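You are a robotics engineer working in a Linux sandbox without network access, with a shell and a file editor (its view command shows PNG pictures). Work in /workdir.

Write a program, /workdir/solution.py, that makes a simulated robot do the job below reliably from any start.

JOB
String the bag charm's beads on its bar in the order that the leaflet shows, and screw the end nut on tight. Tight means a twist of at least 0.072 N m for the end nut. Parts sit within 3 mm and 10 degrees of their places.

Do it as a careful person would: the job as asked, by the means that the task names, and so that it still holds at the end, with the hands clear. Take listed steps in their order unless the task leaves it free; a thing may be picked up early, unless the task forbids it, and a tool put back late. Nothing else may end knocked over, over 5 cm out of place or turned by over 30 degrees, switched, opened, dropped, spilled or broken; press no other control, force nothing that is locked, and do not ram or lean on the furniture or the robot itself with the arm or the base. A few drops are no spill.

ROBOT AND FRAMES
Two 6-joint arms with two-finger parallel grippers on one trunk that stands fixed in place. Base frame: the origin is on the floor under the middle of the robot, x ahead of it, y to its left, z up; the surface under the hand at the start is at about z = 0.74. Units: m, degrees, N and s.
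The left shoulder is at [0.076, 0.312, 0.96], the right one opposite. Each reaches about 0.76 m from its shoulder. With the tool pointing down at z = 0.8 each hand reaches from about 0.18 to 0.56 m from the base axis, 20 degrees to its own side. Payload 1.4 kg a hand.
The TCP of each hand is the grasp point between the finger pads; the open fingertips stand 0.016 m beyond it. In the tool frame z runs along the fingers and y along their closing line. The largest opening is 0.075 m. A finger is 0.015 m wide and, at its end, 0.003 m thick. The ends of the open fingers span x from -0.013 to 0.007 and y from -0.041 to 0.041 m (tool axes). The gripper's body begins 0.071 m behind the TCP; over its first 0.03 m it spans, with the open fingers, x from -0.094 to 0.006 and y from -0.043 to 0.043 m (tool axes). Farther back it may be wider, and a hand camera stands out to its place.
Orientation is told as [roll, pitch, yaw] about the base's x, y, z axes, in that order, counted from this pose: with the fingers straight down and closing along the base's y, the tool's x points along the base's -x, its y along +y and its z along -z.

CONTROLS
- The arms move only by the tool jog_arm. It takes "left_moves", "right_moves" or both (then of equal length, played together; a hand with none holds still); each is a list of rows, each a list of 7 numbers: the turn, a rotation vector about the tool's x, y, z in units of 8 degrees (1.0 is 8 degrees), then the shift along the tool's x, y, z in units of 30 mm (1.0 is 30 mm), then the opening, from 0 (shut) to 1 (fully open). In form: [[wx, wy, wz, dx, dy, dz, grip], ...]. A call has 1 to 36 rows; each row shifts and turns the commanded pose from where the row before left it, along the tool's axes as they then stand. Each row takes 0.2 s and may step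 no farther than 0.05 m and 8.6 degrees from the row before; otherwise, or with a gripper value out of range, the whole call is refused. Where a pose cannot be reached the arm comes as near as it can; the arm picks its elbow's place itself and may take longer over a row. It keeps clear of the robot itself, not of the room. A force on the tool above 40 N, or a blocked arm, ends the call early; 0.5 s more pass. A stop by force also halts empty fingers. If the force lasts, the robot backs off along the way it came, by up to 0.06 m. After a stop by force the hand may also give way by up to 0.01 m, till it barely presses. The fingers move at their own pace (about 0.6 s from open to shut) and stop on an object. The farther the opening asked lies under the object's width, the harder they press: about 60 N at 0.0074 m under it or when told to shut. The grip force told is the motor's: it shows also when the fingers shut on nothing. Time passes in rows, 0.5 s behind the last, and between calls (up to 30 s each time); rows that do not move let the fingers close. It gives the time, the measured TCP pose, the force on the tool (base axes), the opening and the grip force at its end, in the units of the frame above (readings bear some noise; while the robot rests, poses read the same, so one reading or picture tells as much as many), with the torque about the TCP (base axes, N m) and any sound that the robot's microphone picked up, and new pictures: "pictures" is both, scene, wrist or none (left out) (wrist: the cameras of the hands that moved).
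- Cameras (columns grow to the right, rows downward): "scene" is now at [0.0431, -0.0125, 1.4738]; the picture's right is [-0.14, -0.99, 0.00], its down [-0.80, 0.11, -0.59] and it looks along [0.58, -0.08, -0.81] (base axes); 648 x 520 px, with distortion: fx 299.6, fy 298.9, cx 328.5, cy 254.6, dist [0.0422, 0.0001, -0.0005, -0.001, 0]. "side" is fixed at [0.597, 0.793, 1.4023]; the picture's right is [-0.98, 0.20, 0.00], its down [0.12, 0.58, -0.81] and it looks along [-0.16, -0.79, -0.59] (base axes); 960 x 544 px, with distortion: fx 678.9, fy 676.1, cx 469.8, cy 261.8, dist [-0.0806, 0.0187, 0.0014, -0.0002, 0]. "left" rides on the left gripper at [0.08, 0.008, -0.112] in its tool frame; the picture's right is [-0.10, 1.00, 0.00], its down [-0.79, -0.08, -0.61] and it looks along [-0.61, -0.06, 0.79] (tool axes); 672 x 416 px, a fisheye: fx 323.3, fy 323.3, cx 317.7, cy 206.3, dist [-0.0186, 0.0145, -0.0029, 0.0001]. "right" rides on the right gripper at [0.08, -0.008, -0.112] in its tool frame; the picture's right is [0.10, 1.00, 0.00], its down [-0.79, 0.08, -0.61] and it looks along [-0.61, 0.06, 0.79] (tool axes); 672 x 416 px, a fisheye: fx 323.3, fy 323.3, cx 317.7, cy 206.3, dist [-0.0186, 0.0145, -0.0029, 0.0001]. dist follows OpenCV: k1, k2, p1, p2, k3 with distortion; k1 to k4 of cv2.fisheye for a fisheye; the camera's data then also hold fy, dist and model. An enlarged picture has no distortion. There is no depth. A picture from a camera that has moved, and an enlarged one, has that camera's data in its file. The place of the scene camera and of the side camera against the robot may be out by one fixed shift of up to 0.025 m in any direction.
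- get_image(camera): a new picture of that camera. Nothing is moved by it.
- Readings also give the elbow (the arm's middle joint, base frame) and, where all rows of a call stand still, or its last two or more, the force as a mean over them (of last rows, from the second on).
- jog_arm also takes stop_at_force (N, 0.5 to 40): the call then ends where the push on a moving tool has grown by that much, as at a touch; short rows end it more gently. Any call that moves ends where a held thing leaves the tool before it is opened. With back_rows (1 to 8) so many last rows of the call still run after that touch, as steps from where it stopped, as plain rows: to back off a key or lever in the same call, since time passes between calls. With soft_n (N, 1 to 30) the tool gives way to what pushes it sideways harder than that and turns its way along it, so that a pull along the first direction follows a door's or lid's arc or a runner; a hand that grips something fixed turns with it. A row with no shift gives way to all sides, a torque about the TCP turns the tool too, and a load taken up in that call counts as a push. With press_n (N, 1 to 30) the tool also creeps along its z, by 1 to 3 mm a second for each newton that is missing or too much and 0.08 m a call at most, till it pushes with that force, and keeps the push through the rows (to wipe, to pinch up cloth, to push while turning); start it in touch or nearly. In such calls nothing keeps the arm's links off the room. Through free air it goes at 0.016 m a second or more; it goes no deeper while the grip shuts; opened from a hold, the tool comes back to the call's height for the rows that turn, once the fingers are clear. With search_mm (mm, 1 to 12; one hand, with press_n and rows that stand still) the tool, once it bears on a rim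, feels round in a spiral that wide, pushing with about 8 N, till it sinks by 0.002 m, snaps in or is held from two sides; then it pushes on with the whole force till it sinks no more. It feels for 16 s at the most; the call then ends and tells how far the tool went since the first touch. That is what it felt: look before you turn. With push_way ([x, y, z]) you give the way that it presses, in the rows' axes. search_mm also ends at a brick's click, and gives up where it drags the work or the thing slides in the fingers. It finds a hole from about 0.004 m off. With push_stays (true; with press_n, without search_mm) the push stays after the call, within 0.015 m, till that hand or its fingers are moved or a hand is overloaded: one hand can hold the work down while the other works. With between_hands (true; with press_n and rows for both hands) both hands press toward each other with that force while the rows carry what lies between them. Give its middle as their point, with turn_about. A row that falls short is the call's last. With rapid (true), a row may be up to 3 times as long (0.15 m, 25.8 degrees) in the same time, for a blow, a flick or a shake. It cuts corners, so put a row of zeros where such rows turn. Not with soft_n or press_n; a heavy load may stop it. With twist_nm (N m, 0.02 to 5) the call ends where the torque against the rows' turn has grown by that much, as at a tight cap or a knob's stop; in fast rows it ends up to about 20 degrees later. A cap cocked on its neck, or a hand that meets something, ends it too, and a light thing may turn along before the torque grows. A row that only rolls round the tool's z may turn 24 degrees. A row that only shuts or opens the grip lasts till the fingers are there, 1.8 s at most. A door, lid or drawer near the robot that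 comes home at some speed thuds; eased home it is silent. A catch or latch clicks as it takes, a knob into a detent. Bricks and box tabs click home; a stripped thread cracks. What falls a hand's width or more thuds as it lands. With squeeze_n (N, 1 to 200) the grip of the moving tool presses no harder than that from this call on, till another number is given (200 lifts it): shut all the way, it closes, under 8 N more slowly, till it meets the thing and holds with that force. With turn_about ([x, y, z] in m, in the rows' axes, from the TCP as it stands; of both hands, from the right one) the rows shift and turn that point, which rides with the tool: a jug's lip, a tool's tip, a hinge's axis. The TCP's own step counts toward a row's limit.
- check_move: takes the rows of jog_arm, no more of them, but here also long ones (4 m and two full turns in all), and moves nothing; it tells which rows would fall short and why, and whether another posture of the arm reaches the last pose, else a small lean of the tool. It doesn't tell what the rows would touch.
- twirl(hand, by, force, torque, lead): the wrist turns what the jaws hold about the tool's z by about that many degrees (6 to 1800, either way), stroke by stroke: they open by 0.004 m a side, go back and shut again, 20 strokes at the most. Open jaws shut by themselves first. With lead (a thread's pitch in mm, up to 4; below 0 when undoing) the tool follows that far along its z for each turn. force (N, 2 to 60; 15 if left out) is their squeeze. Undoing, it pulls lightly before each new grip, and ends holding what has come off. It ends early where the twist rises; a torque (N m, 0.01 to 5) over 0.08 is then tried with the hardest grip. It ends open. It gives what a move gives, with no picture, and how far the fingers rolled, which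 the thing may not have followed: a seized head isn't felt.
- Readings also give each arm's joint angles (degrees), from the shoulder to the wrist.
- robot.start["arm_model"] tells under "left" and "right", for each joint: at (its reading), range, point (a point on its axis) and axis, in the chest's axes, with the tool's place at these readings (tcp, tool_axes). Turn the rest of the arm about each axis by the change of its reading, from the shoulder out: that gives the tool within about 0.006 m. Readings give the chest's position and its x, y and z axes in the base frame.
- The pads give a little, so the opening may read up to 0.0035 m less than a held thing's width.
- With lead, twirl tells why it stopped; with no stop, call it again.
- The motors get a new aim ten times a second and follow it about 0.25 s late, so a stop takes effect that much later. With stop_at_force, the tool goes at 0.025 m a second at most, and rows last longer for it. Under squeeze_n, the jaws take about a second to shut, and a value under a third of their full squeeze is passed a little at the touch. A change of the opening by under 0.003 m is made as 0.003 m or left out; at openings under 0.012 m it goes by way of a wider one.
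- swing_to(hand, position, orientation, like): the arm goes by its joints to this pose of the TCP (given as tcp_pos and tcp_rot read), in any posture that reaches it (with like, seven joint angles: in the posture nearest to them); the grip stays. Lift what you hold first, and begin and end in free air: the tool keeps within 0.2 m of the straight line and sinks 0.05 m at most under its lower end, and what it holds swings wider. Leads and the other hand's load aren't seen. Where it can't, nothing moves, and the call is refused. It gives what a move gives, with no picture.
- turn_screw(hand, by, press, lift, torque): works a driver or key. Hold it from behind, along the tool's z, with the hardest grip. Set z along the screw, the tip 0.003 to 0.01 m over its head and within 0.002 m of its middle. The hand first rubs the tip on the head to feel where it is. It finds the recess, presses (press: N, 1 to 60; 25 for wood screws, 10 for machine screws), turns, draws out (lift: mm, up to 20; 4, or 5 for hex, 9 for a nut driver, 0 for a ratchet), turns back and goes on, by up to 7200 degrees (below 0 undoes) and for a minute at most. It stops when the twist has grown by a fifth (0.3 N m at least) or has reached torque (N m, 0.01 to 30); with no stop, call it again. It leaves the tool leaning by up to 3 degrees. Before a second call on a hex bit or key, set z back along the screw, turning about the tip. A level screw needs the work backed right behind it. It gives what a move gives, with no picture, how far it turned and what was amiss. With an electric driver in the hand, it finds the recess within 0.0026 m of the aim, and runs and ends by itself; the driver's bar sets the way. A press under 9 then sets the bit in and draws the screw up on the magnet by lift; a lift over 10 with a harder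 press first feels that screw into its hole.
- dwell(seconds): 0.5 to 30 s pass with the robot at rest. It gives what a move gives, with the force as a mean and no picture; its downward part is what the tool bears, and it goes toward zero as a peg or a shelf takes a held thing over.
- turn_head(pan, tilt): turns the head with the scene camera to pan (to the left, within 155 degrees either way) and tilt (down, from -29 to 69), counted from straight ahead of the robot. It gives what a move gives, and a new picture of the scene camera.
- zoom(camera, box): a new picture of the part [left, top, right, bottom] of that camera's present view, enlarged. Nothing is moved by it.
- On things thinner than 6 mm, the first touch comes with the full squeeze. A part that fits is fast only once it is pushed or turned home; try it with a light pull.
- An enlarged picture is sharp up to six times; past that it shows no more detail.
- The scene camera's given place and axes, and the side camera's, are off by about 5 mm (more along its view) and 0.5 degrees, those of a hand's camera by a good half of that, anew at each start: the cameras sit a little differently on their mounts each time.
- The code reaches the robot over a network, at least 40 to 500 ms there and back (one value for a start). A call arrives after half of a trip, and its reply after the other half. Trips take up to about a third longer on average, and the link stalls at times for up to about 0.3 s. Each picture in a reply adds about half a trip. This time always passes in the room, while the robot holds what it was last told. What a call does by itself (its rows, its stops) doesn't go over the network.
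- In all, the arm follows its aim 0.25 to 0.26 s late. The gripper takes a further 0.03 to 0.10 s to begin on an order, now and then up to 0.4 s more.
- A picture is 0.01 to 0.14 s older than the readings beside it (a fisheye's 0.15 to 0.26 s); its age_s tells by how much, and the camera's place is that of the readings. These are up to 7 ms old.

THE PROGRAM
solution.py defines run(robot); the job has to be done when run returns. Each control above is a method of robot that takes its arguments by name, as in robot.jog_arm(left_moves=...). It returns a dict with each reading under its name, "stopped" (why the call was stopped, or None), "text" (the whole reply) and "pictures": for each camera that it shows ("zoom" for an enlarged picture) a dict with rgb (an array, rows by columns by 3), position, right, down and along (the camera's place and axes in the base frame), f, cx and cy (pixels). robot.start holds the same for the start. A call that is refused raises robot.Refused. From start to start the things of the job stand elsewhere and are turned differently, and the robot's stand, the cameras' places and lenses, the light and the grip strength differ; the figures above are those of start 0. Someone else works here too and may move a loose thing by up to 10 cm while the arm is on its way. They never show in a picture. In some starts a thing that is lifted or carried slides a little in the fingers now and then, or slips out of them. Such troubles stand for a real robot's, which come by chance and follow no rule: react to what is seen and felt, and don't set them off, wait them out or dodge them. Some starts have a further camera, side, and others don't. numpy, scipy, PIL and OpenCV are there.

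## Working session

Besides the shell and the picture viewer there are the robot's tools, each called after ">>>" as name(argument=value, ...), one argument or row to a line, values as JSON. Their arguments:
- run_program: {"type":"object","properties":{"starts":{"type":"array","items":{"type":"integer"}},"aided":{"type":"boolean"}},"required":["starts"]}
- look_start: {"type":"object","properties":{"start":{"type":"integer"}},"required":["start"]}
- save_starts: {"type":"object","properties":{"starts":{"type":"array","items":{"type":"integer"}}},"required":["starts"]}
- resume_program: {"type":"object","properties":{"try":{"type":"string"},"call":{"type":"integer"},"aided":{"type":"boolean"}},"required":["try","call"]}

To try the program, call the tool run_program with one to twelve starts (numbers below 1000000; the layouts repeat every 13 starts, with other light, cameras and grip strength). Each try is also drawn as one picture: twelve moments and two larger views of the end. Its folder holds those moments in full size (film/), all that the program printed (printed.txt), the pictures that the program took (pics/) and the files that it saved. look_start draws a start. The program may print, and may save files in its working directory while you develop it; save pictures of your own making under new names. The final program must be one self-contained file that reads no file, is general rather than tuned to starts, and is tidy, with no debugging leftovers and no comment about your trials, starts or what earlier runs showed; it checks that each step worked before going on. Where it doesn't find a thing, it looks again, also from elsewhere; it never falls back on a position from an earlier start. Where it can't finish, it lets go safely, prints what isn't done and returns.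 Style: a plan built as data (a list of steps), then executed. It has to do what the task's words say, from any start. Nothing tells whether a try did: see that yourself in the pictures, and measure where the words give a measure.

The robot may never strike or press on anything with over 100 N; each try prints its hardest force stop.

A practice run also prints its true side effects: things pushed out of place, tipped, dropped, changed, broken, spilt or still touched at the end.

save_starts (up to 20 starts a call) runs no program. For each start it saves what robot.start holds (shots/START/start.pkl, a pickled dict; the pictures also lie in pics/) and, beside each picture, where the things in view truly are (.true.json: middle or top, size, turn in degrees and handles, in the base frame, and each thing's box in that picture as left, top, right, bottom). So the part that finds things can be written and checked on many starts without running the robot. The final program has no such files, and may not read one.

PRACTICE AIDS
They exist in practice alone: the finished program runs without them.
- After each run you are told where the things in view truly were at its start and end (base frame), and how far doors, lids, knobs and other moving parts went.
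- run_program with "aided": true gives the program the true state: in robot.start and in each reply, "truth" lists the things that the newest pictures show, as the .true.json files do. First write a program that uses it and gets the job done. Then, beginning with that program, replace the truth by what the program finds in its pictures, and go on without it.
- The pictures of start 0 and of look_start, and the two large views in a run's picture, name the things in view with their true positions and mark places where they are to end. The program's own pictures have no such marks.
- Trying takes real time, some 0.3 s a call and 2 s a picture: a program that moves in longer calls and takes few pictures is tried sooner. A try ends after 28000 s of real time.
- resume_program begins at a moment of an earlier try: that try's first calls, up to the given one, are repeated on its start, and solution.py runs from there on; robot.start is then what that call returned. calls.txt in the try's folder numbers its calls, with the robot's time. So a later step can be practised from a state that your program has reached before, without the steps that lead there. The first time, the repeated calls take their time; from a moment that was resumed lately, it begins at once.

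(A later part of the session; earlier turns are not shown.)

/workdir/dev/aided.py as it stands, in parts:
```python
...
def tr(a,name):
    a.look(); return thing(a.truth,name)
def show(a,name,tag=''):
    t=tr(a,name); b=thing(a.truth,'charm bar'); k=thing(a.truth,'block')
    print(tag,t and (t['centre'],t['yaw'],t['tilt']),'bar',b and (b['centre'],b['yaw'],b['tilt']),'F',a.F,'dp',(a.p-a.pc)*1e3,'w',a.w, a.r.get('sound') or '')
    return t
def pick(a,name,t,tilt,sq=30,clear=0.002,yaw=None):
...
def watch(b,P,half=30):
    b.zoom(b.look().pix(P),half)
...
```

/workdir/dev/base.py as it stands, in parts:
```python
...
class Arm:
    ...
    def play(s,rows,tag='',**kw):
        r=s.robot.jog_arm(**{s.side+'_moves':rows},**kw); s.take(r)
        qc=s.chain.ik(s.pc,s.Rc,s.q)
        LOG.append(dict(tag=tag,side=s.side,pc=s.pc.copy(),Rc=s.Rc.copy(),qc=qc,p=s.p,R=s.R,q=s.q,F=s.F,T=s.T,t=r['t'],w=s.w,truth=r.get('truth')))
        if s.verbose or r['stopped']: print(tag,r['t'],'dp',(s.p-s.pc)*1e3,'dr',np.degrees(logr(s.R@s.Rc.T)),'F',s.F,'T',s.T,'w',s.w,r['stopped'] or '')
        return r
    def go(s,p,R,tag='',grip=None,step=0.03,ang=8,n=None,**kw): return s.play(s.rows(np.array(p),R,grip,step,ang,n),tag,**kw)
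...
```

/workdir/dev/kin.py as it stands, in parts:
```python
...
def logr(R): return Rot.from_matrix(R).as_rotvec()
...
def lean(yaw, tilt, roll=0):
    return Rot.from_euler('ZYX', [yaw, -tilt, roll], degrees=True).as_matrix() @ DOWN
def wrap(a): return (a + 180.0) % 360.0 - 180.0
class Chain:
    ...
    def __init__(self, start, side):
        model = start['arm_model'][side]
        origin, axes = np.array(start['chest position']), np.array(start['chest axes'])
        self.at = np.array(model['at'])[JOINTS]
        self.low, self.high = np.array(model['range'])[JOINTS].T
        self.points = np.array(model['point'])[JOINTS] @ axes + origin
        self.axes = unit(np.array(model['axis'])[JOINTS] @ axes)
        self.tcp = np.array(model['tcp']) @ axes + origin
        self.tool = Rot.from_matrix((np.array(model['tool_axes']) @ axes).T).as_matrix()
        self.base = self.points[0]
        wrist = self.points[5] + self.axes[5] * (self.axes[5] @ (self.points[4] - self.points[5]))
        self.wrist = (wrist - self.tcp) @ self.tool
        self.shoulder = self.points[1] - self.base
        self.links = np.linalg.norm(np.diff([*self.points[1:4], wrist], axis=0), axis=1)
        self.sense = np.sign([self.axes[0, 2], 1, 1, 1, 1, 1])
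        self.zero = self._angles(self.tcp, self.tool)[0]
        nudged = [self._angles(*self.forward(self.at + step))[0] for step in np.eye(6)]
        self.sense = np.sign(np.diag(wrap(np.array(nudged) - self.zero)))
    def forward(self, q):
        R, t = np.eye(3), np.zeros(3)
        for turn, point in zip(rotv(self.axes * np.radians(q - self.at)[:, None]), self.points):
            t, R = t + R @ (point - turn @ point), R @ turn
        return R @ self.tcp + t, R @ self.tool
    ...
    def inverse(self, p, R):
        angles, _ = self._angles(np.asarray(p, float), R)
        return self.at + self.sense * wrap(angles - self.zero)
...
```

View /workdir/start0/pics/000_scene.png

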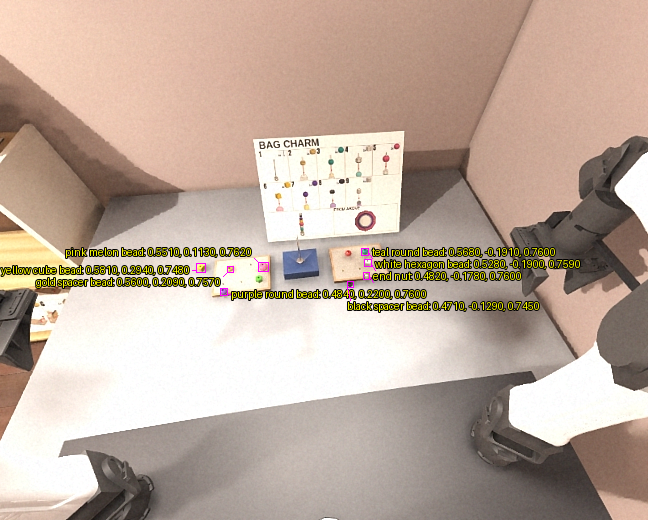

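View /workdir/start0/pics/000_side.png

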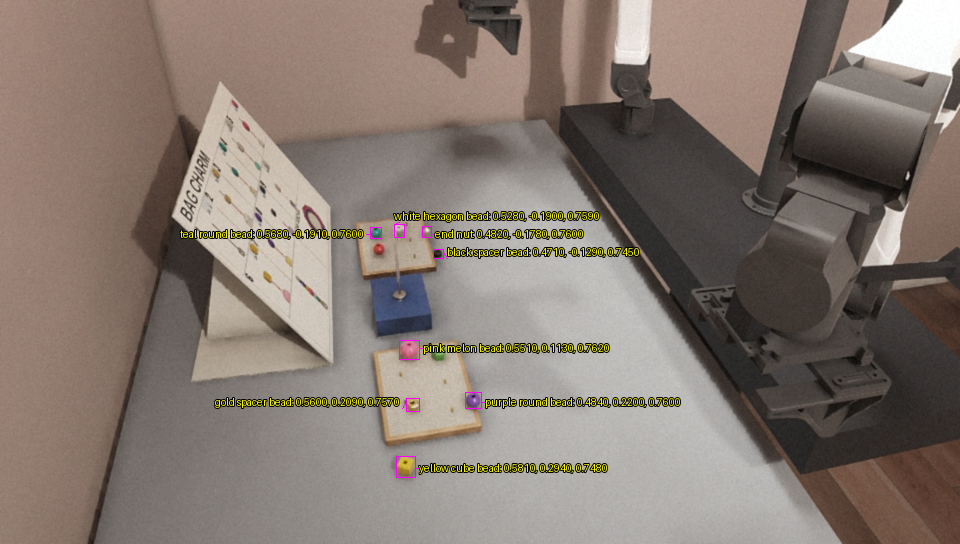

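```bash
cd /workdir && python -c "
import json,glob,pickle
import numpy as np
t=json.load(open(glob.glob('shots/0/pics/*scene*.true.json')[0]))
print(type(t)); 
for x in (t if isinstance(t,list) else t['things'])[:20]: print(x)
"; ls shots/0 shots/0/pics; cat mont.py zm.py
```

```text
<class 'dict'>
{'name': 'gold spacer bead', 'centre': [0.56, 0.209, 0.757], 'size': [0.016, 0.016, 0.01], 'yaw': -131.0, 'tilt': 0, 'foot_top_z': [0.752, 0.762], 'box': [227, 266, 233, 272]}
{'name': 'teal round bead', 'centre': [0.568, -0.191, 0.76], 'size': [0.02, 0.02, 0.017], 'yaw': 21.0, 'tilt': 0, 'foot_top_z': [0.752, 0.769], 'box': [361, 248, 368, 255]}
{'name': 'white hexagon bead', 'centre': [0.528, -0.19, 0.759], 'size': [0.018, 0.021, 0.015], 'yaw': -69.0, 'tilt': 0, 'foot_top_z': [0.752, 0.767], 'box': [364, 259, 371, 266]}
{'name': 'pink melon bead', 'centre': [0.551, 0.113, 0.762], 'size': [0.027, 0.027, 0.021], 'yaw': 86.0, 'tilt': 0, 'foot_top_z': [0.752, 0.773], 'box': [258, 262, 268, 271]}
{'name': 'yellow cube bead', 'centre': [0.581, 0.294, 0.748], 'size': [0.023, 0.023, 0.016], 'yaw': 105.0, 'tilt': 180, 'foot_top_z': [0.74, 0.756], 'box': [196, 263, 205, 272]}
{'name': 'purple round bead', 'centre': [0.484, 0.22, 0.76], 'size': [0.02, 0.02, 0.017], 'yaw': 172.0, 'tilt': 0, 'foot_top_z': [0.752, 0.769], 'box': [220, 288, 227, 295]}
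{'name': 'black spacer bead', 'centre': [0.471, -0.129, 0.745], 'size': [0.016, 0.016, 0.01], 'yaw': -89.0, 'tilt': 0, 'foot_top_z': [0.74, 0.75], 'box': [347, 281, 353, 287]}
{'name': 'end nut', 'centre': [0.482, -0.178, 0.76], 'size': [0.016, 0.016, 0.017], 'yaw': -145.0, 'tilt': 0, 'foot_top_z': [0.752, 0.769], 'box': [363, 272, 369, 279]}
shots/0:
pics
start.pkl

shots/0/pics:
000_left.json
000_left.png
000_left.true.json
000_right.json
000_right.png
000_right.true.json
000_scene.json
000_scene.png
000_scene.true.json
000_side.json
000_side.png
000_side.true.json
import cv2,numpy as np,sys
def mont(files,out,cols=3,scale=1.0):
    ims=[cv2.imread(f) if isinstance(f,str) else f for f in files]
    ims=[cv2.resize(i,None,fx=scale,fy=scale,interpolation=cv2.INTER_AREA if scale<1 else cv2.INTER_CUBIC) for i in ims]
    for i,f in zip(ims,files):
        if isinstance(f,str): cv2.putText(i,f.split('/')[-1][:-4],(4,14),cv2.FONT_HERSHEY_SIMPLEX,0.45,(0,0,255),1)
    h=max(i.shape[0] for i in ims); w=max(i.shape[1] for i in ims)
    rows=(len(ims)+cols-1)//cols
    M=np.zeros((rows*h,cols*w,3),np.uint8)
    for k,i in enumerate(ims):
        M[k//cols*h:k//cols*h+i.shape[0],k%cols*w:k%cols*w+i.shape[1]]=i
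    cv2.imwrite(out,M)
if __name__=='__main__':
    mont(sys.argv[4:],sys.argv[1],int(sys.argv[2]),float(sys.argv[3]))
import sys,glob,cv2
from mont import mont
d=sys.argv[1]
if d=='last': d=sorted(glob.glob('/workdir/runs/*'))[-1]
fs=sorted(glob.glob(d+'/pics/*zoom.png'),key=lambda f:int(f.split('/')[-1].split('_')[0]))
fs=eval('fs['+sys.argv[2]+']')
ims=[]
for f in fs:
    i=cv2.imread(f)
    if i.shape[0]==672: i=i[::-1,::-1].copy()
    cv2.putText(i,f.split('/')[-1][:-9],(4,24),cv2.FONT_HERSHEY_SIMPLEX,0.8,(0,0,255),2); ims.append(i)
mont(ims,'/tmp/m1.png',int(sys.argv[3]),float(sys.argv[4]))
```

```bash
cd /workdir && python -c "
import json,glob,pickle
import numpy as np
for s in range(13):
    st=pickle.load(open(f'shots/{s}/start.pkl','rb'))
    d={}
    for f in glob.glob(f'shots/{s}/pics/*.true.json'):
        t=json.load(open(f))
        for k in t:
            if isinstance(t[k],list):
                for x in t[k]:
                    if isinstance(x,dict) and 'name' in x: d[x['name']]=x
    if s==0: print(t.keys(), list(d)); print([d[k] for k in d if 'bead' not in k and 'nut' not in k])
    print('--',s,'side' in st['pictures'])
    print('; '.join(f\"{k.split()[0]} {v.get('centre')} y{v.get('yaw')} t{v.get('tilt')}\" for k,v in d.items() if 'centre' in v))
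"
```

```text
dict_keys(['time_s', 'things']) ['gold spacer bead', 'teal round bead', 'white hexagon bead', 'pink melon bead', 'yellow cube bead', 'purple round bead', 'black spacer bead', 'end nut']
[]
-- 0 True
gold [0.56, 0.209, 0.757] y-131.0 t0; teal [0.568, -0.191, 0.76] y21.0 t0; white [0.528, -0.19, 0.759] y-69.0 t0; pink [0.551, 0.113, 0.762] y86.0 t0; yellow [0.581, 0.294, 0.748] y105.0 t180; purple [0.484, 0.22, 0.76] y172.0 t0; black [0.471, -0.129, 0.745] y-89.0 t0; end [0.482, -0.178, 0.76] y-145.0 t0
-- 1 True
gold [0.542, 0.15, 0.757] y75.0 t0; teal [0.624, -0.177, 0.749] y-33.0 t102; white [0.592, -0.086, 0.749] y101.0 t90; pink [0.525, 0.25, 0.762] y155.0 t0; yellow [0.474, 0.27, 0.76] y86.0 t0; purple [0.577, 0.136, 0.76] y-70.0 t0; black [0.469, -0.185, 0.747] y91.0 t90; end [0.487, -0.021, 0.748] y-117.0 t87; green [0.498, 0.154, 0.759] y-90.0 t0; bead [0.526, 0.204, 0.749] y-90.0 t0; red [0.553, -0.114, 0.76] y-80.0 t0; charm [0.55, 0.055, 0.819] y-90.0 t0; beading [0.55, 0.055, 0.756] y-90.0 t0
-- 2 True
gold [0.552, 0.285, 0.757] y126.0 t0; teal [0.427, 0.01, 0.748] y35.0 t0; white [0.556, -0.174, 0.747] y-42.0 t180; pink [0.583, 0.327, 0.762] y2.0 t0; yellow [0.555, 0.222, 0.76] y40.0 t0; purple [0.468, 0.225, 0.748] y-147.0 t0; black [0.511, 0.042, 0.745] y87.0 t180; end [0.643, -0.067, 0.748] y-97.0 t88; green [0.511, 0.227, 0.759] y-93.0 t0; bead [0.54, -0.065, 0.749] y-90.0 t0; charm [0.55, 0.105, 0.819] y-90.0 t0; beading [0.55, 0.105, 0.756] y-90.0 t0; red [0.568, -0.04, 0.76] y-90.0 t0
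-- 3 True
gold [0.524, 0.202, 0.757] y150.0 t0; teal [0.526, -0.25, 0.76] y-66.0 t0; white [0.49, -0.125, 0.747] y-81.0 t0; pink [0.544, 0.153, 0.762] y-90.0 t0; yellow [0.485, 0.2, 0.76] y99.0 t0; purple [0.643, 0.211, 0.748] y-105.0 t0; black [0.589, -0.234, 0.757] y-15.0 t0; end [0.52, -0.29, 0.76] y160.0 t0; bead [0.54, -0.215, 0.749] y-90.0 t0
-- 4 True
gold [0.597, 0.261, 0.747] y-171.0 t90; teal [0.626, -0.115, 0.749] y118.0 t51; white [0.503, 0.051, 0.759] y29.0 t0; pink [0.525, 0.341, 0.762] y-32.0 t0; yellow [0.59, 0.327, 0.76] y-180.0 t0; purple [0.584, 0.414, 0.76] y-174.0 t0; black [0.471, -0.031, 0.745] y2.0 t0; end [0.468, -0.097, 0.748] y150.0 t87; bead [0.535, 0.338, 0.749] y-82.0 t0; green [0.514, 0.285, 0.759] y-82.0 t0
-- 5 True
gold [0.485, 0.196, 0.757] y14.0 t0; teal [0.49, -0.222, 0.76] y-9.0 t0; white [0.505, -0.076, 0.759] y61.0 t0; pink [0.592, 0.187, 0.762] y-70.0 t0; yellow [0.567, 0.28, 0.748] y-1.0 t90; purple [0.415, 0.145, 0.749] y25.0 t51; black [0.482, -0.17, 0.757] y-174.0 t0; end [0.597, -0.247, 0.749] y-107.0 t0
-- 6 True
gold [0.53, 0.233, 0.757] y-130.0 t0; teal [0.523, -0.306, 0.749] y95.0 t51; white [0.489, -0.186, 0.759] y80.0 t0; pink [0.523, 0.165, 0.762] y73.0 t0; yellow [0.467, 0.085, 0.748] y-102.0 t0; purple [0.617, 0.306, 0.749] y48.0 t51; black [0.499, -0.087, 0.757] y-7.0 t0; end [0.579, -0.09, 0.76] y115.0 t0; bead [0.531, -0.166, 0.749] y-92.0 t0; red [0.56, -0.142, 0.76] y-92.0 t0; charm [0.55, 0.005, 0.819] y-90.0 t0; beading [0.55, 0.005, 0.756] y-90.0 t0; green [0.51, 0.121, 0.759] y-91.0 t0
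-- 7 True
gold [0.609, 0.068, 0.747] y-166.0 t26; teal [0.495, -0.255, 0.76] y89.0 t0; white [0.443, -0.155, 0.75] y-117.0 t131; pink [0.514, 0.199, 0.762] y20.0 t0; yellow [0.548, 0.128, 0.76] y-67.0 t0; purple [0.422, 0.184, 0.749] y68.0 t78; black [0.526, -0.173, 0.757] y176.0 t0; end [0.496, -0.216, 0.76] y-7.0 t0; bead [0.531, -0.239, 0.749] y-95.0 t0; charm [0.55, -0.045, 0.819] y-90.0 t0; red [0.561, -0.216, 0.76] y-95.0 t0; beading [0.55, -0.045, 0.756] y-90.0 t0; green [0.512, 0.075, 0.759] y-90.0 t0
-- 8 True
gold [0.458, 0.173, 0.745] y-71.0 t180; teal [0.492, -0.092, 0.76] y-34.0 t0; white [0.633, -0.19, 0.747] y-59.0 t180; pink [0.57, 0.182, 0.762] y-90.0 t0; yellow [0.458, 0.099, 0.748] y106.0 t90; purple [0.609, 0.263, 0.749] y-77.0 t129; black [0.539, -0.255, 0.745] y-58.0 t0; end [0.531, -0.087, 0.76] y-15.0 t0; bead [0.542, 0.157, 0.749] y-90.0 t0; charm [0.55, 0.005, 0.819] y-90.0 t0; red [0.568, -0.14, 0.76] y-90.0 t0; beading [0.55, 0.005, 0.756] y-90.0 t0; green [0.514, 0.107, 0.759] y-90.0 t0
-- 9 True
gold [0.547, 0.186, 0.757] y6.0 t0; teal [0.556, -0.075, 0.748] y15.0 t0; white [0.522, -0.242, 0.759] y18.0 t0; pink [0.588, 0.113, 0.762] y179.0 t0; yellow [0.578, 0.237, 0.76] y48.0 t0; purple [0.501, 0.246, 0.76] y-15.0 t0; black [0.449, -0.16, 0.745] y-90.0 t180; end [0.571, -0.233, 0.76] y78.0 t0
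-- 10 True
gold [0.568, 0.232, 0.757] y132.0 t0; teal [0.503, -0.102, 0.76] y97.0 t0; white [0.486, -0.209, 0.747] y-43.0 t0; pink [0.57, 0.144, 0.762] y-39.0 t0; yellow [0.553, 0.195, 0.76] y-90.0 t0; purple [0.635, 0.286, 0.749] y-121.0 t102; black [0.502, -0.025, 0.745] y-92.0 t0; end [0.561, -0.243, 0.748] y175.0 t87
-- 11 True
gold [0.469, 0.26, 0.747] y-96.0 t90; teal [0.508, -0.137, 0.76] y-87.0 t0; white [0.59, 0.014, 0.759] y-170.0 t0; pink [0.563, 0.357, 0.762] y47.0 t0; yellow [0.568, 0.295, 0.76] y17.0 t0; purple [0.571, 0.179, 0.749] y-146.0 t129; black [0.514, -0.08, 0.757] y-79.0 t0; end [0.53, -0.025, 0.76] y39.0 t0; green [0.511, 0.242, 0.759] y-94.0 t0; bead [0.543, 0.29, 0.749] y-94.0 t0; charm [0.55, 0.105, 0.819] y-90.0 t0; beading [0.55, 0.105, 0.756] y-90.0 t0
-- 12 True
gold [0.54, 0.121, 0.757] y176.0 t0; teal [0.419, -0.111, 0.749] y-88.0 t129; white [0.463, -0.316, 0.747] y-118.0 t180; pink [0.559, 0.169, 0.762] y-157.0 t0; yellow [0.614, 0.057, 0.748] y102.0 t90; purple [0.445, 0.187, 0.748] y138.0 t180; black [0.548, -0.135, 0.757] y-52.0 t0; end [0.536, -0.179, 0.76] y37.0 t0; bead [0.541, -0.207, 0.749] y-94.0 t0; red [0.571, -0.184, 0.76] y-94.0 t0; charm [0.55, -0.045, 0.819] y-90.0 t0; beading [0.55, -0.045, 0.756] y-90.0 t0; green [0.514, 0.076, 0.759] y-92.0 t0
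```

```bash
cd /workdir && cat dev/exp3.py && ls runs/005_start1/pics | head -50 | tr '\n' ' ' && python zm.py runs/005_start1 : 6 0.42
```

```text
def aim(cam_p,target,side,roll_hint):
    pass
def run(robot):
    L=Arm(robot,'left'); Rr=Arm(robot,'right'); L.verbose=Rr.verbose=True
    out=[]
    p=np.array([0.40,0.10,0.86])
    L.go(p,lean(0,0),grip=0.25)
    Rr.go(np.array([0.38,-0.08,0.87]),lean(75,45))
    for g,yaw in [(0.25,0),(1.0,0),(0.25,80),(1.0,80)]:
        L.go(p,lean(yaw,0),grip=g); robot.dwell(seconds=0.5)
        v=Rr.look()
        z=Rr.zoom(v.pix(p+[0,0,0.05]),110); z2=Rr.zoom(v.pix(p+[0,0,0.005]),40)
        out.append(dict(view=v.__dict__,zoom=z.__dict__,zoom2=z2.__dict__,p=L.p,R=L.R))
    pickle.dump(out,open('log.pkl','wb'))
000_left.json 000_left.png 000_right.json 000_right.png 000_scene.json 000_scene.png 000_side.json 000_side.png 006_left.json 006_left.png 007_zoom.json 007_zoom.png 012_left.json 012_left.png 013_zoom.json 013_zoom.png 019_left.json 019_left.png 020_zoom.json 020_zoom.png 026_left.json 026_left.png 027_zoom.json 027_zoom.png 054_right.json 054_right.png 055_zoom.json 055_zoom.png 061_right.json 061_right.png 062_zoom.json 062_zoom.png 068_right.json 068_right.png 069_zoom.json 069_zoom.png 075_right.json 075_right.png 076_zoom.json 076_zoom.png 
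```

View /tmp/m1.png

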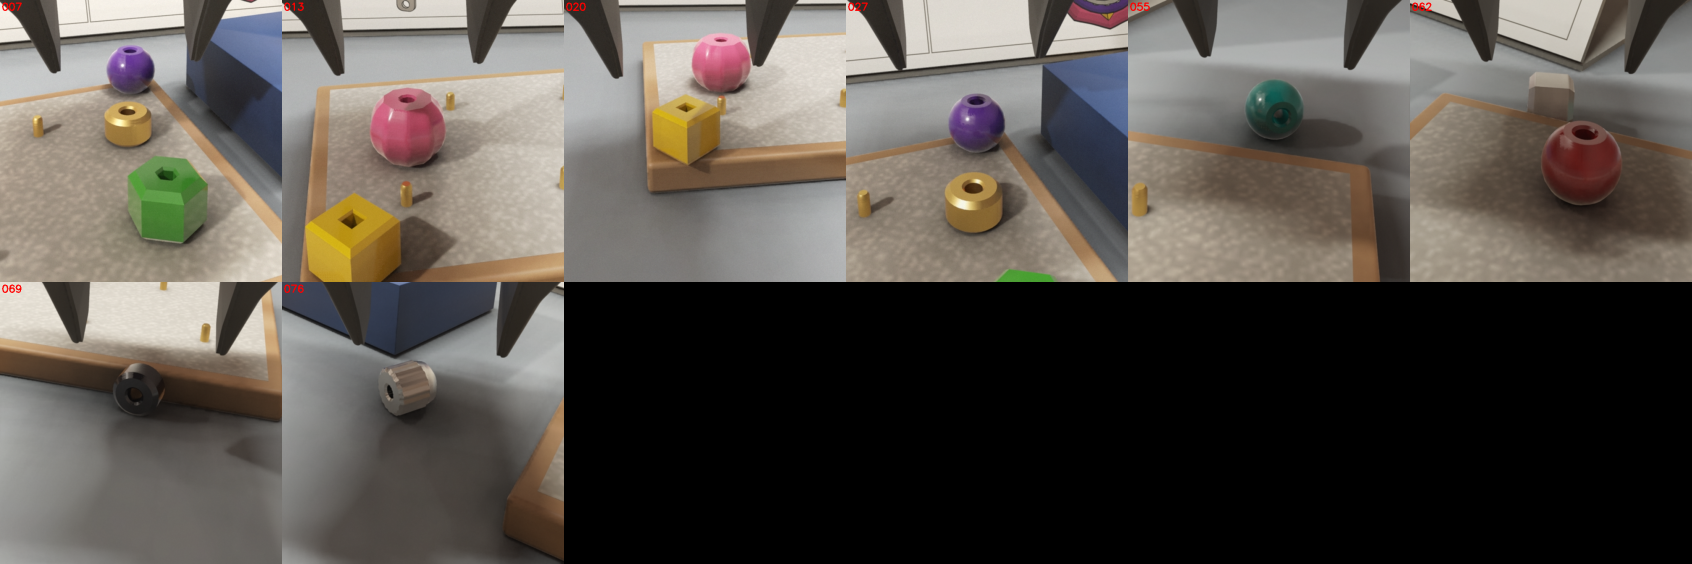

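```bash
cd /workdir && python - <<'E'
import re
s=open('dev/kin.py').read()
s=s.replace("""        self.sense = np.sign(np.diag(wrap(np.array(nudged) - self.zero)))
""","""        self.sense = np.sign(np.diag(wrap(np.array(nudged) - self.zero)))
        self.low[2] = self.at[2] - self.zero[2] + 14.0
""")
open('dev/kin.py','w').write(s)
E
cat > dev/exp8.py <<'E'
def approach(a,p,R,tag='',slow=0.006):
    q=a.chain.inverse(p,R); qu=a.chain.inverse(p+[0,0,0.015],R)
    d=qu-q; d=np.where(np.abs(d)<1e-3,1.3,np.sign(d)*np.maximum(np.abs(d),1.3))
    rows=a.rows(*a.chain.forward(q+d))+a.rows(*a.chain.forward(q+d))
    for f in (0.6,0.3,0.1,0): rows+=a.rows(*a.chain.forward(q+f*d),n=1)
    rows+=a.rows(p,R,n=2)
    a.play(rows,tag)
def run(robot):
    a=Arm(robot,'left'); b=Arm(robot,'right')
    p0=np.array([0.35,0.3,0.9]); R=lean(0,20)
    a.go(p0,R); a.go(p0+[0,0,-0.02],R); s=a.p.copy()
    for i in range(5): a.go(a.pc+[0,0,-0.00432*1.1],R,n=36)
    print('small rows',(a.p-s)*1e3,'expected',-4.32*5.5, 'lag',(a.p-a.pc)*1e3)
    a.go(a.pc+[0,0,-0.02],R);print('lag',(a.p-a.pc)*1e3)
    r=robot.check_move(left_moves=a.rows(a.pc+[0.5,0,0],R)); print({k:v for k,v in r.items()}); a.pc=a.pc-[0.5,0,0]
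    # thread gold
    pick(a,'gold',dict(centre=[0.56,0.209,0.757],size=[0.016],foot_top_z=[0.752]),45,sq=15)
    tip=np.array([0.55,0.005,0.889])
    R=lean(-45,45)
    a.go(a.pc+[0,0,0.14],a.Rc)
    goal=tip+[0,0,0.005+0.003]
    p=goal-R@np.array([0,0,0.0107])
    a.go(p+[0,0,0.03],R)
    b.go(np.array([0.47,-0.13,0.93]),lean(75,45))
    for k,d in enumerate([(0,0,0),(0,0,0),(0,0,0),(.5,0,0),(1,0,0),(0,.5,0),(0,1,0),(0,0,.5),(0,0,1),(0,0,0)]):
        approach(a,p+[0,0,0.004]+np.array(d)*1e-3,R); print(d,(a.p-p-[0,0,0.004])*1e3,a.q)
        watch(a,tip,56); watch(b,tip,56)
    for i in range(4):
        t=tr(a,'gold'); e=goal-np.array(t['centre']); print('e',e*1e3)
        if np.abs(e).max()<0.0006: break
        approach(a,a.pc+e,R)
    watch(a,tip,56); watch(b,tip,56)
    for i in range(4):
        a.go(a.pc+[0,0,-0.003],R,n=3); show(a,'gold','down'); watch(a,tip,56); watch(b,tip,56)
    r=a.go(a.pc,R,grip=0.4); print(r['text']); robot.dwell(seconds=1)
    a.go(a.pc+[0,0,0.04],R); show(a,'gold','end')
E
cat dev/kin.py dev/base.py dev/aided.py dev/exp8.py > solution.py
```

```text
(no output)
```

>>> run_program(
  starts=[0],
  aided=true,
)

```text
start 0: the program ran to its end; ended at 117 s after 114 calls; force stops 0; side effects: none; picture: runs/012_start0/film.png
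truly, at the start (base frame, m): gold spacer bead middle [0.56, 0.209, 0.757], turned -131.0 degrees; teal round bead middle [0.568, -0.191, 0.76], turned 21.0 degrees; white hexagon bead middle [0.528, -0.19, 0.759], turned -69.0 degrees; pink melon bead middle [0.551, 0.113, 0.762], turned 86.0 degrees; yellow cube bead middle [0.581, 0.294, 0.748], turned 105.0 degrees; purple round bead middle [0.484, 0.22, 0.76], turned 172.0 degrees; black spacer bead middle [0.471, -0.129, 0.745], turned -89.0 degrees; end nut middle [0.482, -0.178, 0.76], turned -145.0 degrees
truly, at the end (base frame, m): gold spacer bead middle [0.55, 0.005, 0.781], turned -157.0 degrees; teal round bead middle [0.568, -0.191, 0.76], turned 21.0 degrees; white hexagon bead middle [0.528, -0.19, 0.759], turned -69.0 degrees; pink melon bead middle [0.551, 0.113, 0.762], turned 86.0 degrees; yellow cube bead middle [0.581, 0.294, 0.748], turned 105.0 degrees; purple round bead middle [0.484, 0.22, 0.76], turned 172.0 degrees; black spacer bead middle [0.471, -0.129, 0.745], turned -89.0 degrees; end nut middle [0.482, -0.178, 0.76], turned -145.0 degrees; charm bar middle [0.55, 0.005, 0.819], turned -90.0 degrees; beading block middle [0.55, 0.005, 0.756], turned -90.0 degrees; red round bead middle [0.568, -0.14, 0.76], turned -90.0 degrees; bead board middle [0.54, -0.165, 0.749], turned -90.0 degrees; green hexagon bead middle [0.512, 0.125, 0.759], turned -90.0 degrees; bead board middle [0.54, 0.175, 0.749], turned -90.0 degrees; bag charm leaflet middle [0.746, -0.113, 0.873], turned -92.0 degrees
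56, 0.211, 0.757], -122.0, 0) bar ([0.55, 0.005, 0.819], -90.0, 0) F [-1.5  0.4  0.5] dp [ 5.83 -0.56 10.1 ] w 0.0143 
up ([0.558, 0.212, 0.779], -122.0, 1) bar ([0.55, 0.005, 0.819], -90.0, 0) F [ 0.2 -1.  -2.1] dp [3.63 0.54 2.5 ] w 0.0143 
(0, 0, 0) [ 4.95 -0.15 10.43] [ 28.1  38.8  75.2  22.   78.3 -12. ]
(0, 0, 0) [ 5.25 -1.25 10.03] [ 28.2  39.   74.9  22.1  78.5 -11.9]
(0, 0, 0) [ 5.65 -1.25  9.73] [ 28.3  39.   75.2  21.7  78.6 -11.8]
(0.5, 0, 0) [ 5.25 -0.35  8.53] [ 28.1  39.2  74.9  22.2  78.1 -12.1]
(1, 0, 0) [ 5.75 -0.55  7.73] [ 28.1  39.2  75.1  21.8  78.3 -12.2]
(0, 0.5, 0) [ 5.15  0.15 10.23] [ 28.1  38.8  75.2  22.   78.3 -12.3]
(0, 1, 0) [ 5.35  0.35 10.33] [ 28.   38.7  75.6  21.5  78.2 -12. ]
(0, 0, 0.5) [ 4.45 -0.15 10.43] [ 28.2  38.6  75.6  21.7  78.5 -12. ]
(0, 0, 1) [ 5.15 -0.45  9.63] [ 28.1  38.8  75.6  21.5  78.3 -11.8]
(0, 0, 0) [ 5.55 -0.15  8.83] [ 28.1  38.9  75.6  21.3  78.3 -11.9]
e [-5.  0. -6.]
e [1. 0. 0.]
e [-1.  0.  0.]
e [ 0. -1.  1.]
down ([0.549, 0.005, 0.895], -156.0, 1) bar ([0.55, 0.005, 0.819], -90.0, 0) F [ 0.  -0.3  0.7] dp [ 4.45 -0.15  9.03] w 0.0143 
down ([0.55, 0.004, 0.894], -157.0, 1) bar ([0.55, 0.005, 0.819], -90.0, 0) F [ 1.3 -0.6  2. ] dp [ 5.05 -1.05 11.03] w 0.0143 
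down ([0.55, 0.004, 0.891], -157.0, 1) bar ([0.55, 0.005, 0.819], -90.0, 0) F [ 0.1 -0.7  0.5] dp [ 5.45 -0.55 10.63] w 0.0143 
down ([0.55, 0.005, 0.888], -157.0, 1) bar ([0.55, 0.005, 0.819], -90.0, 0) F [-0.3 -0.2  0.5] dp [ 5.05 -0.15 10.23] w 0.0143 
t: 113.7
left_tcp_pos: [0.5446, 0.0089, 0.9015]
left_tcp_rot: [0.4, -45.2, -45.3]
left_contact_force: [0.7, -0.2, 0.9]
left_mean force: [0.32, -0.88, 0.66]
left_ft_torque: [0.01, 0.02, 0.01]
left_width: 0.0302
left_finger_force: 0.0
left_joint angles: [28.5, 38.8, 0.0, 79.4, 17.7, 78.5, -12.0]
left_elbow: [0.223, 0.2112, 1.1661]
right_tcp_pos: [0.4699, -0.1301, 0.9315]
right_tcp_rot: [0.1, -45.0, 74.8]
right_contact_force: [-0.6, 0.4, 0.4]
right_mean force: [-0.82, 0.03, -0.04]
right_ft_torque: [-0.02, 0.0, -0.02]
right_width: 0.075
right_finger_force: 0.0
right_joint angles: [12.6, 22.3, 0.0, 94.4, 38.4, 51.2, -53.4]
right_elbow: [0.1772, -0.2741, 1.2039]
left joints allow a turn about the tool's z of: [100.0, -130.0]
chest position: [0.0001, -0.0, 0.9598]
chest axes: [[1.0, 0.0, 0.0], [0.0, 1.0, 0.0], [0.0, 0.0, 1.0]]
head pan, tilt: [-8.0, 54.0]
heard: thud
end ([0.55, 0.005, 0.781], -157.0, 0) bar ([0.55, 0.005, 0.819], -90.0, 0) F [-5.9  3.3 -2.6] dp [5.55 0.55 1.93] w 0.0302
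```

```bash
cd /workdir && head -12 runs/012_start0/printed.txt | cut -c1-900; python zm.py last 2: 8 0.3
```

```text
small rows [  4.9   0.8 -17.9] expected -23.76 lag [ 5.4  -0.2   7.96]
lag [6.6  0.3  7.86]
{'stopped': None, 'text': "left hand would fall short: row 10, 11, 12, 13, 14, 15, 16, 17 (row 10: the arm can't take that pose from this posture; short by 0.028 m and 0.0 degrees; no clear posture reaches the last pose from here)", 'left hand would fall short': "row 10, 11, 12, 13, 14, 15, 16, 17 (row 10: the arm can't take that pose from this posture; short by 0.028 m and 0.0 degrees; no clear posture reaches the last pose from here)", 'truth': [{'name': 'gold spacer bead', 'centre': [0.56, 0.209, 0.757], 'size': [0.016, 0.016, 0.01], 'yaw': -131.0, 'tilt': 0, 'foot_top_z': [0.752, 0.762]}, {'name': 'teal round bead', 'centre': [0.568, -0.191, 0.76], 'size': [0.02, 0.02, 0.017], 'yaw': 21.0, 'tilt': 0, 'foot_top_z': [0.752, 0.769]}, {'name': 'white hexagon bead', 'centre': [0.528, -0.19, 0.759], 'size': [0.018, 0.021, 0.015], 'yaw': -69.0, 'tilt': 0, 'foot_top_z': [0.752, 0.767]}, {'na
grip 0.0143 14.1
shut ([0.56, 0.211, 0.757], -122.0, 0) bar ([0.55, 0.005, 0.819], -90.0, 0) F [-1.5  0.4  0.5] dp [ 5.83 -0.56 10.1 ] w 0.0143 
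up ([0.558, 0.212, 0.779], -122.0, 1) bar ([0.55, 0.005, 0.819], -90.0, 0) F [ 0.2 -1.  -2.1] dp [3.63 0.54 2.5 ] w 0.0143 
(0, 0, 0) [ 4.95 -0.15 10.43] [ 28.1  38.8  75.2  22.   78.3 -12. ]
(0, 0, 0) [ 5.25 -1.25 10.03] [ 28.2  39.   74.9  22.1  78.5 -11.9]
(0, 0, 0) [ 5.65 -1.25  9.73] [ 28.3  39.   75.2  21.7  78.6 -11.8]
(0.5, 0, 0) [ 5.25 -0.35  8.53] [ 28.1  39.2  74.9  22.2  78.1 -12.1]
(1, 0, 0) [ 5.75 -0.55  7.73] [ 28.1  39.2  75.1  21.8  78.3 -12.2]
(0, 0.5, 0) [ 5.15  0.15 10.23] [ 28.1  38.8  75.2  22.   78.3 -12.3]
```

View /tmp/m1.png

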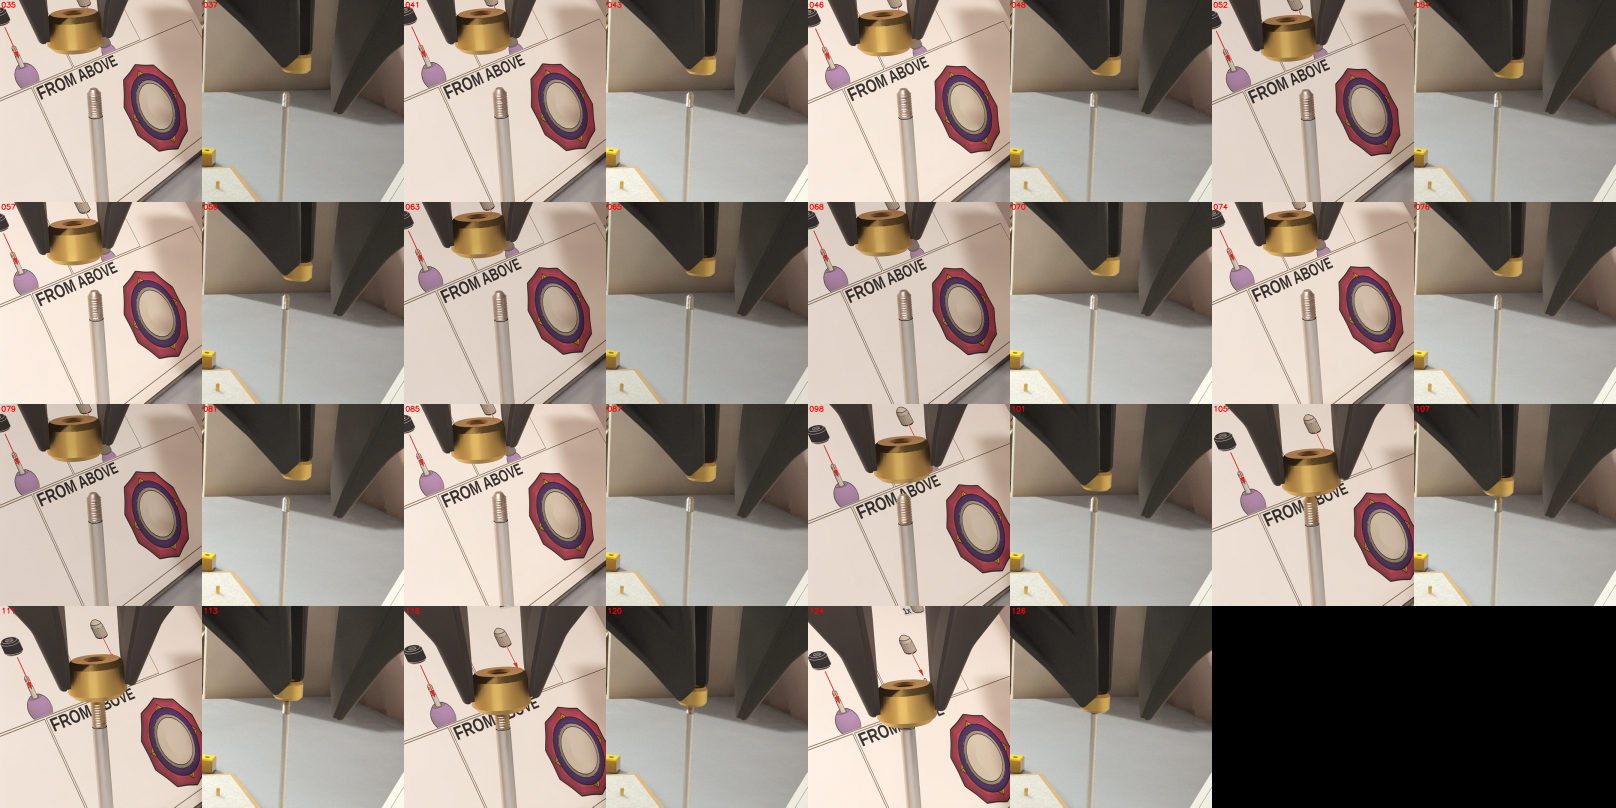

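```bash
cd /workdir && cat > dev/exp9.py <<'E'
def run(robot):
    a=Arm(robot,'left')
    p0=np.array([0.40,0.25,0.9]); R=lean(0,0)
    def ref(tag):
        out=[]
        a.play(a.rows(p0+[0.02,0.02,0.02],R,n=3)+a.rows(p0+[0.02,0.02,0.02],R,n=2)+a.rows(p0,R,n=4))
        print(tag,(a.p-p0)*1e3,np.degrees(logr(a.R@R.T)),a.q)
    a.go(p0,R)
    for i in range(4): ref('ref')
    for i in range(10): a.play([[0,0,0,0,0,0,1]])
    ref('zero rows')
    for i in range(20): a.go(a.pc+[0.0003,0,0],R,n=1)
    ref('20x0.3mm x')
    for i in range(20): a.go(a.pc+[0,0.0003,0],R,n=1)
    ref('20x0.3mm y')
    for i in range(10): a.go(a.pc+[0,0,0.001],R,n=1)
    ref('10x1mm z')
    for i in range(10): a.go(a.pc+[0,0,0.002],R,n=1)
    ref('10x2mm z')
    for i in range(10): a.go(a.pc+[0,0,0.004],R,n=1)
    ref('10x4mm z')
    for i in range(3): a.go(a.pc+[0,0,0.0048],R,n=36)
    ref('3x36 rows z')
    for i in range(3): a.go(a.pc+[0.0016,0,0],R,n=36)
    ref('3x36 rows x')
    for i in range(4): ref('ref')
E
cat dev/kin.py dev/base.py dev/aided.py dev/exp9.py > solution.py; head -c 1500 runs/012_start0/calls.txt
```

```text
1 2.2 s jog_arm
2 3.1 s jog_arm
3 11.0 s jog_arm
4 18.8 s jog_arm
5 26.7 s jog_arm
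6 34.5 s jog_arm
7 42.4 s jog_arm
8 43.2 s jog_arm
9 43.4 s check_move
10 45.7 s jog_arm
11 47.0 s jog_arm
12 48.2 s jog_arm
13 49.1 s jog_arm
14 49.9 s jog_arm
15 50.1 s get_image
16 50.3 s zoom
17 52.2 s jog_arm
18 52.4 s get_image
19 53.9 s jog_arm
20 54.0 s get_image
21 54.2 s zoom
22 56.0 s jog_arm
23 58.0 s jog_arm
24 61.2 s jog_arm
25 63.5 s jog_arm
26 63.7 s get_image
27 63.9 s zoom
28 64.1 s get_image
29 64.3 s zoom
30 66.7 s jog_arm
31 66.8 s get_image
32 67.0 s zoom
33 67.2 s get_image
34 67.5 s zoom
35 69.8 s jog_arm
36 70.0 s get_image
37 70.2 s zoom
38 70.4 s get_image
39 70.6 s zoom
40 72.9 s jog_arm
41 73.1 s get_image
42 73.3 s zoom
43 73.5 s get_image
44 73.7 s zoom
45 76.0 s jog_arm
46 76.2 s get_image
47 76.4 s zoom
48 76.6 s get_image
49 76.8 s zoom
50 79.2 s jog_arm
51 79.3 s get_image
52 79.5 s zoom
53 79.7 s get_image
54 80.0 s zoom
55 82.3 s jog_arm
56 82.4 s get_image
57 82.6 s zoom
58 82.8 s get_image
59 83.1 s zoom
60 85.4 s jog_arm
61 85.5 s get_image
62 85.7 s zoom
63 86.0 s get_image
64 86.2 s zoom
65 88.5 s jog_arm
66 88.6 s get_image
67 88.8 s zoom
68 89.0 s get_image
69 89.2 s zoom
70 91.6 s jog_arm
71 91.7 s get_image
72 91.9 s zoom
73 92.2 s get_image
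74 92.4 s zoom
75 92.6 s get_image
76 94.9 s jog_arm
77 95.1 s get_image
78 97.4 s jog_arm
79 97.5 s get_image
80 99.9 s jog_arm
81 100.0 s get_image
82 102.3 s jog_arm
83 102.5 s get_image
84 102.7 s zoom
85 10
```

>>> run_program(
  starts=[0],
  aided=true,
)

```text
start 0: the program ran to its end; ended at 157 s after 103 calls; force stops 0; side effects: none; picture: runs/013_start0/film.png
truly, at the start (base frame, m): gold spacer bead middle [0.56, 0.209, 0.757], turned -131.0 degrees; teal round bead middle [0.568, -0.191, 0.76], turned 21.0 degrees; white hexagon bead middle [0.528, -0.19, 0.759], turned -69.0 degrees; pink melon bead middle [0.551, 0.113, 0.762], turned 86.0 degrees; yellow cube bead middle [0.581, 0.294, 0.748], turned 105.0 degrees; purple round bead middle [0.484, 0.22, 0.76], turned 172.0 degrees; black spacer bead middle [0.471, -0.129, 0.745], turned -89.0 degrees; end nut middle [0.482, -0.178, 0.76], turned -145.0 degrees
truly, at the end (base frame, m): gold spacer bead middle [0.56, 0.209, 0.757], turned -131.0 degrees; teal round bead middle [0.568, -0.191, 0.76], turned 21.0 degrees; white hexagon bead middle [0.528, -0.19, 0.759], turned -69.0 degrees; pink melon bead middle [0.551, 0.113, 0.762], turned 86.0 degrees; yellow cube bead middle [0.581, 0.294, 0.748], turned 105.0 degrees; purple round bead middle [0.484, 0.22, 0.76], turned 172.0 degrees; black spacer bead middle [0.471, -0.129, 0.745], turned -89.0 degrees; end nut middle [0.482, -0.178, 0.76], turned -145.0 degrees; green hexagon bead middle [0.512, 0.125, 0.759], turned -90.0 degrees; bead board middle [0.54, 0.175, 0.749], turned -90.0 degrees; charm bar middle [0.55, 0.005, 0.819], turned -90.0 degrees; beading block middle [0.55, 0.005, 0.756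], turned -90.0 degrees; red round bead middle [0.568, -0.14, 0.76], turned -90.0 degrees
ref [ 0.5  0.8 -1.3] [-0.2  0.4  0. ] [ 7.2 27.7 88.6 64.  89.7  7.2]
ref [-0.2  0.4 -1.3] [-0.2  0.5  0. ] [ 7.2 27.7 88.7 64.1 89.7  7.2]
ref [ 0.4  0.4 -0.4] [-0.2  0.3  0. ] [ 7.2 27.6 88.6 64.1 89.7  7.2]
ref [ 0.7  0.1 -1.1] [-0.2  0.5  0. ] [ 7.2 27.9 88.4 64.2 89.7  7.2]
zero rows [ 0.8  1.4 -0.4] [-0.2  0.5  0. ] [ 7.1 27.9 88.2 64.3 89.8  7.1]
20x0.3mm x [ 0.8  1.6 -1.1] [-0.2  0.4  0. ] [ 7.1 27.8 88.5 64.1 89.8  7.1]
20x0.3mm y [ 0.7 -0.1 -0.5] [-0.2  0.4  0. ] [ 7.3 27.8 88.4 64.2 89.8  7.3]
10x1mm z [ 0.6  1.3 -0.7] [-0.2  0.4  0. ] [ 7.1 27.8 88.4 64.2 89.8  7.1]
10x2mm z [0.7 1.9 0.3] [-0.2  0.4  0. ] [ 7.1 27.7 88.3 64.4 89.8  7. ]
10x4mm z [ 1.5  2.1 -0.1] [-0.1  0.5  0. ] [ 7.  27.9 88.  64.5 89.8  7. ]
3x36 rows z [ 0.3  1.6 -3.7] [-0.1  0.4  0. ] [ 7.1 27.8 89.  63.5 89.8  7.1]
3x36 rows x [-5.1  1.3 -4.7] [-0.1  0.5  0. ] [ 7.3 26.8 90.8 62.8 89.8  7.3]
ref [-3.8  2.2 -3.7] [-0.1  0.4  0. ] [ 7.1 27.  90.3 63.1 89.8  7.1]
ref [-2.4  1.2 -3.9] [-0.1  0.4  0. ] [ 7.2 27.2 90.  63.2 89.8  7.2]
ref [-4.1  1.9 -2.3] [-0.1  0.3  0. ] [ 7.1 26.7 90.4 63.2 89.8  7.1]
ref [-3.1  1.4 -3.1] [-0.1  0.4  0. ] [ 7.2 27.1 90.  63.3 89.8  7.2]
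```

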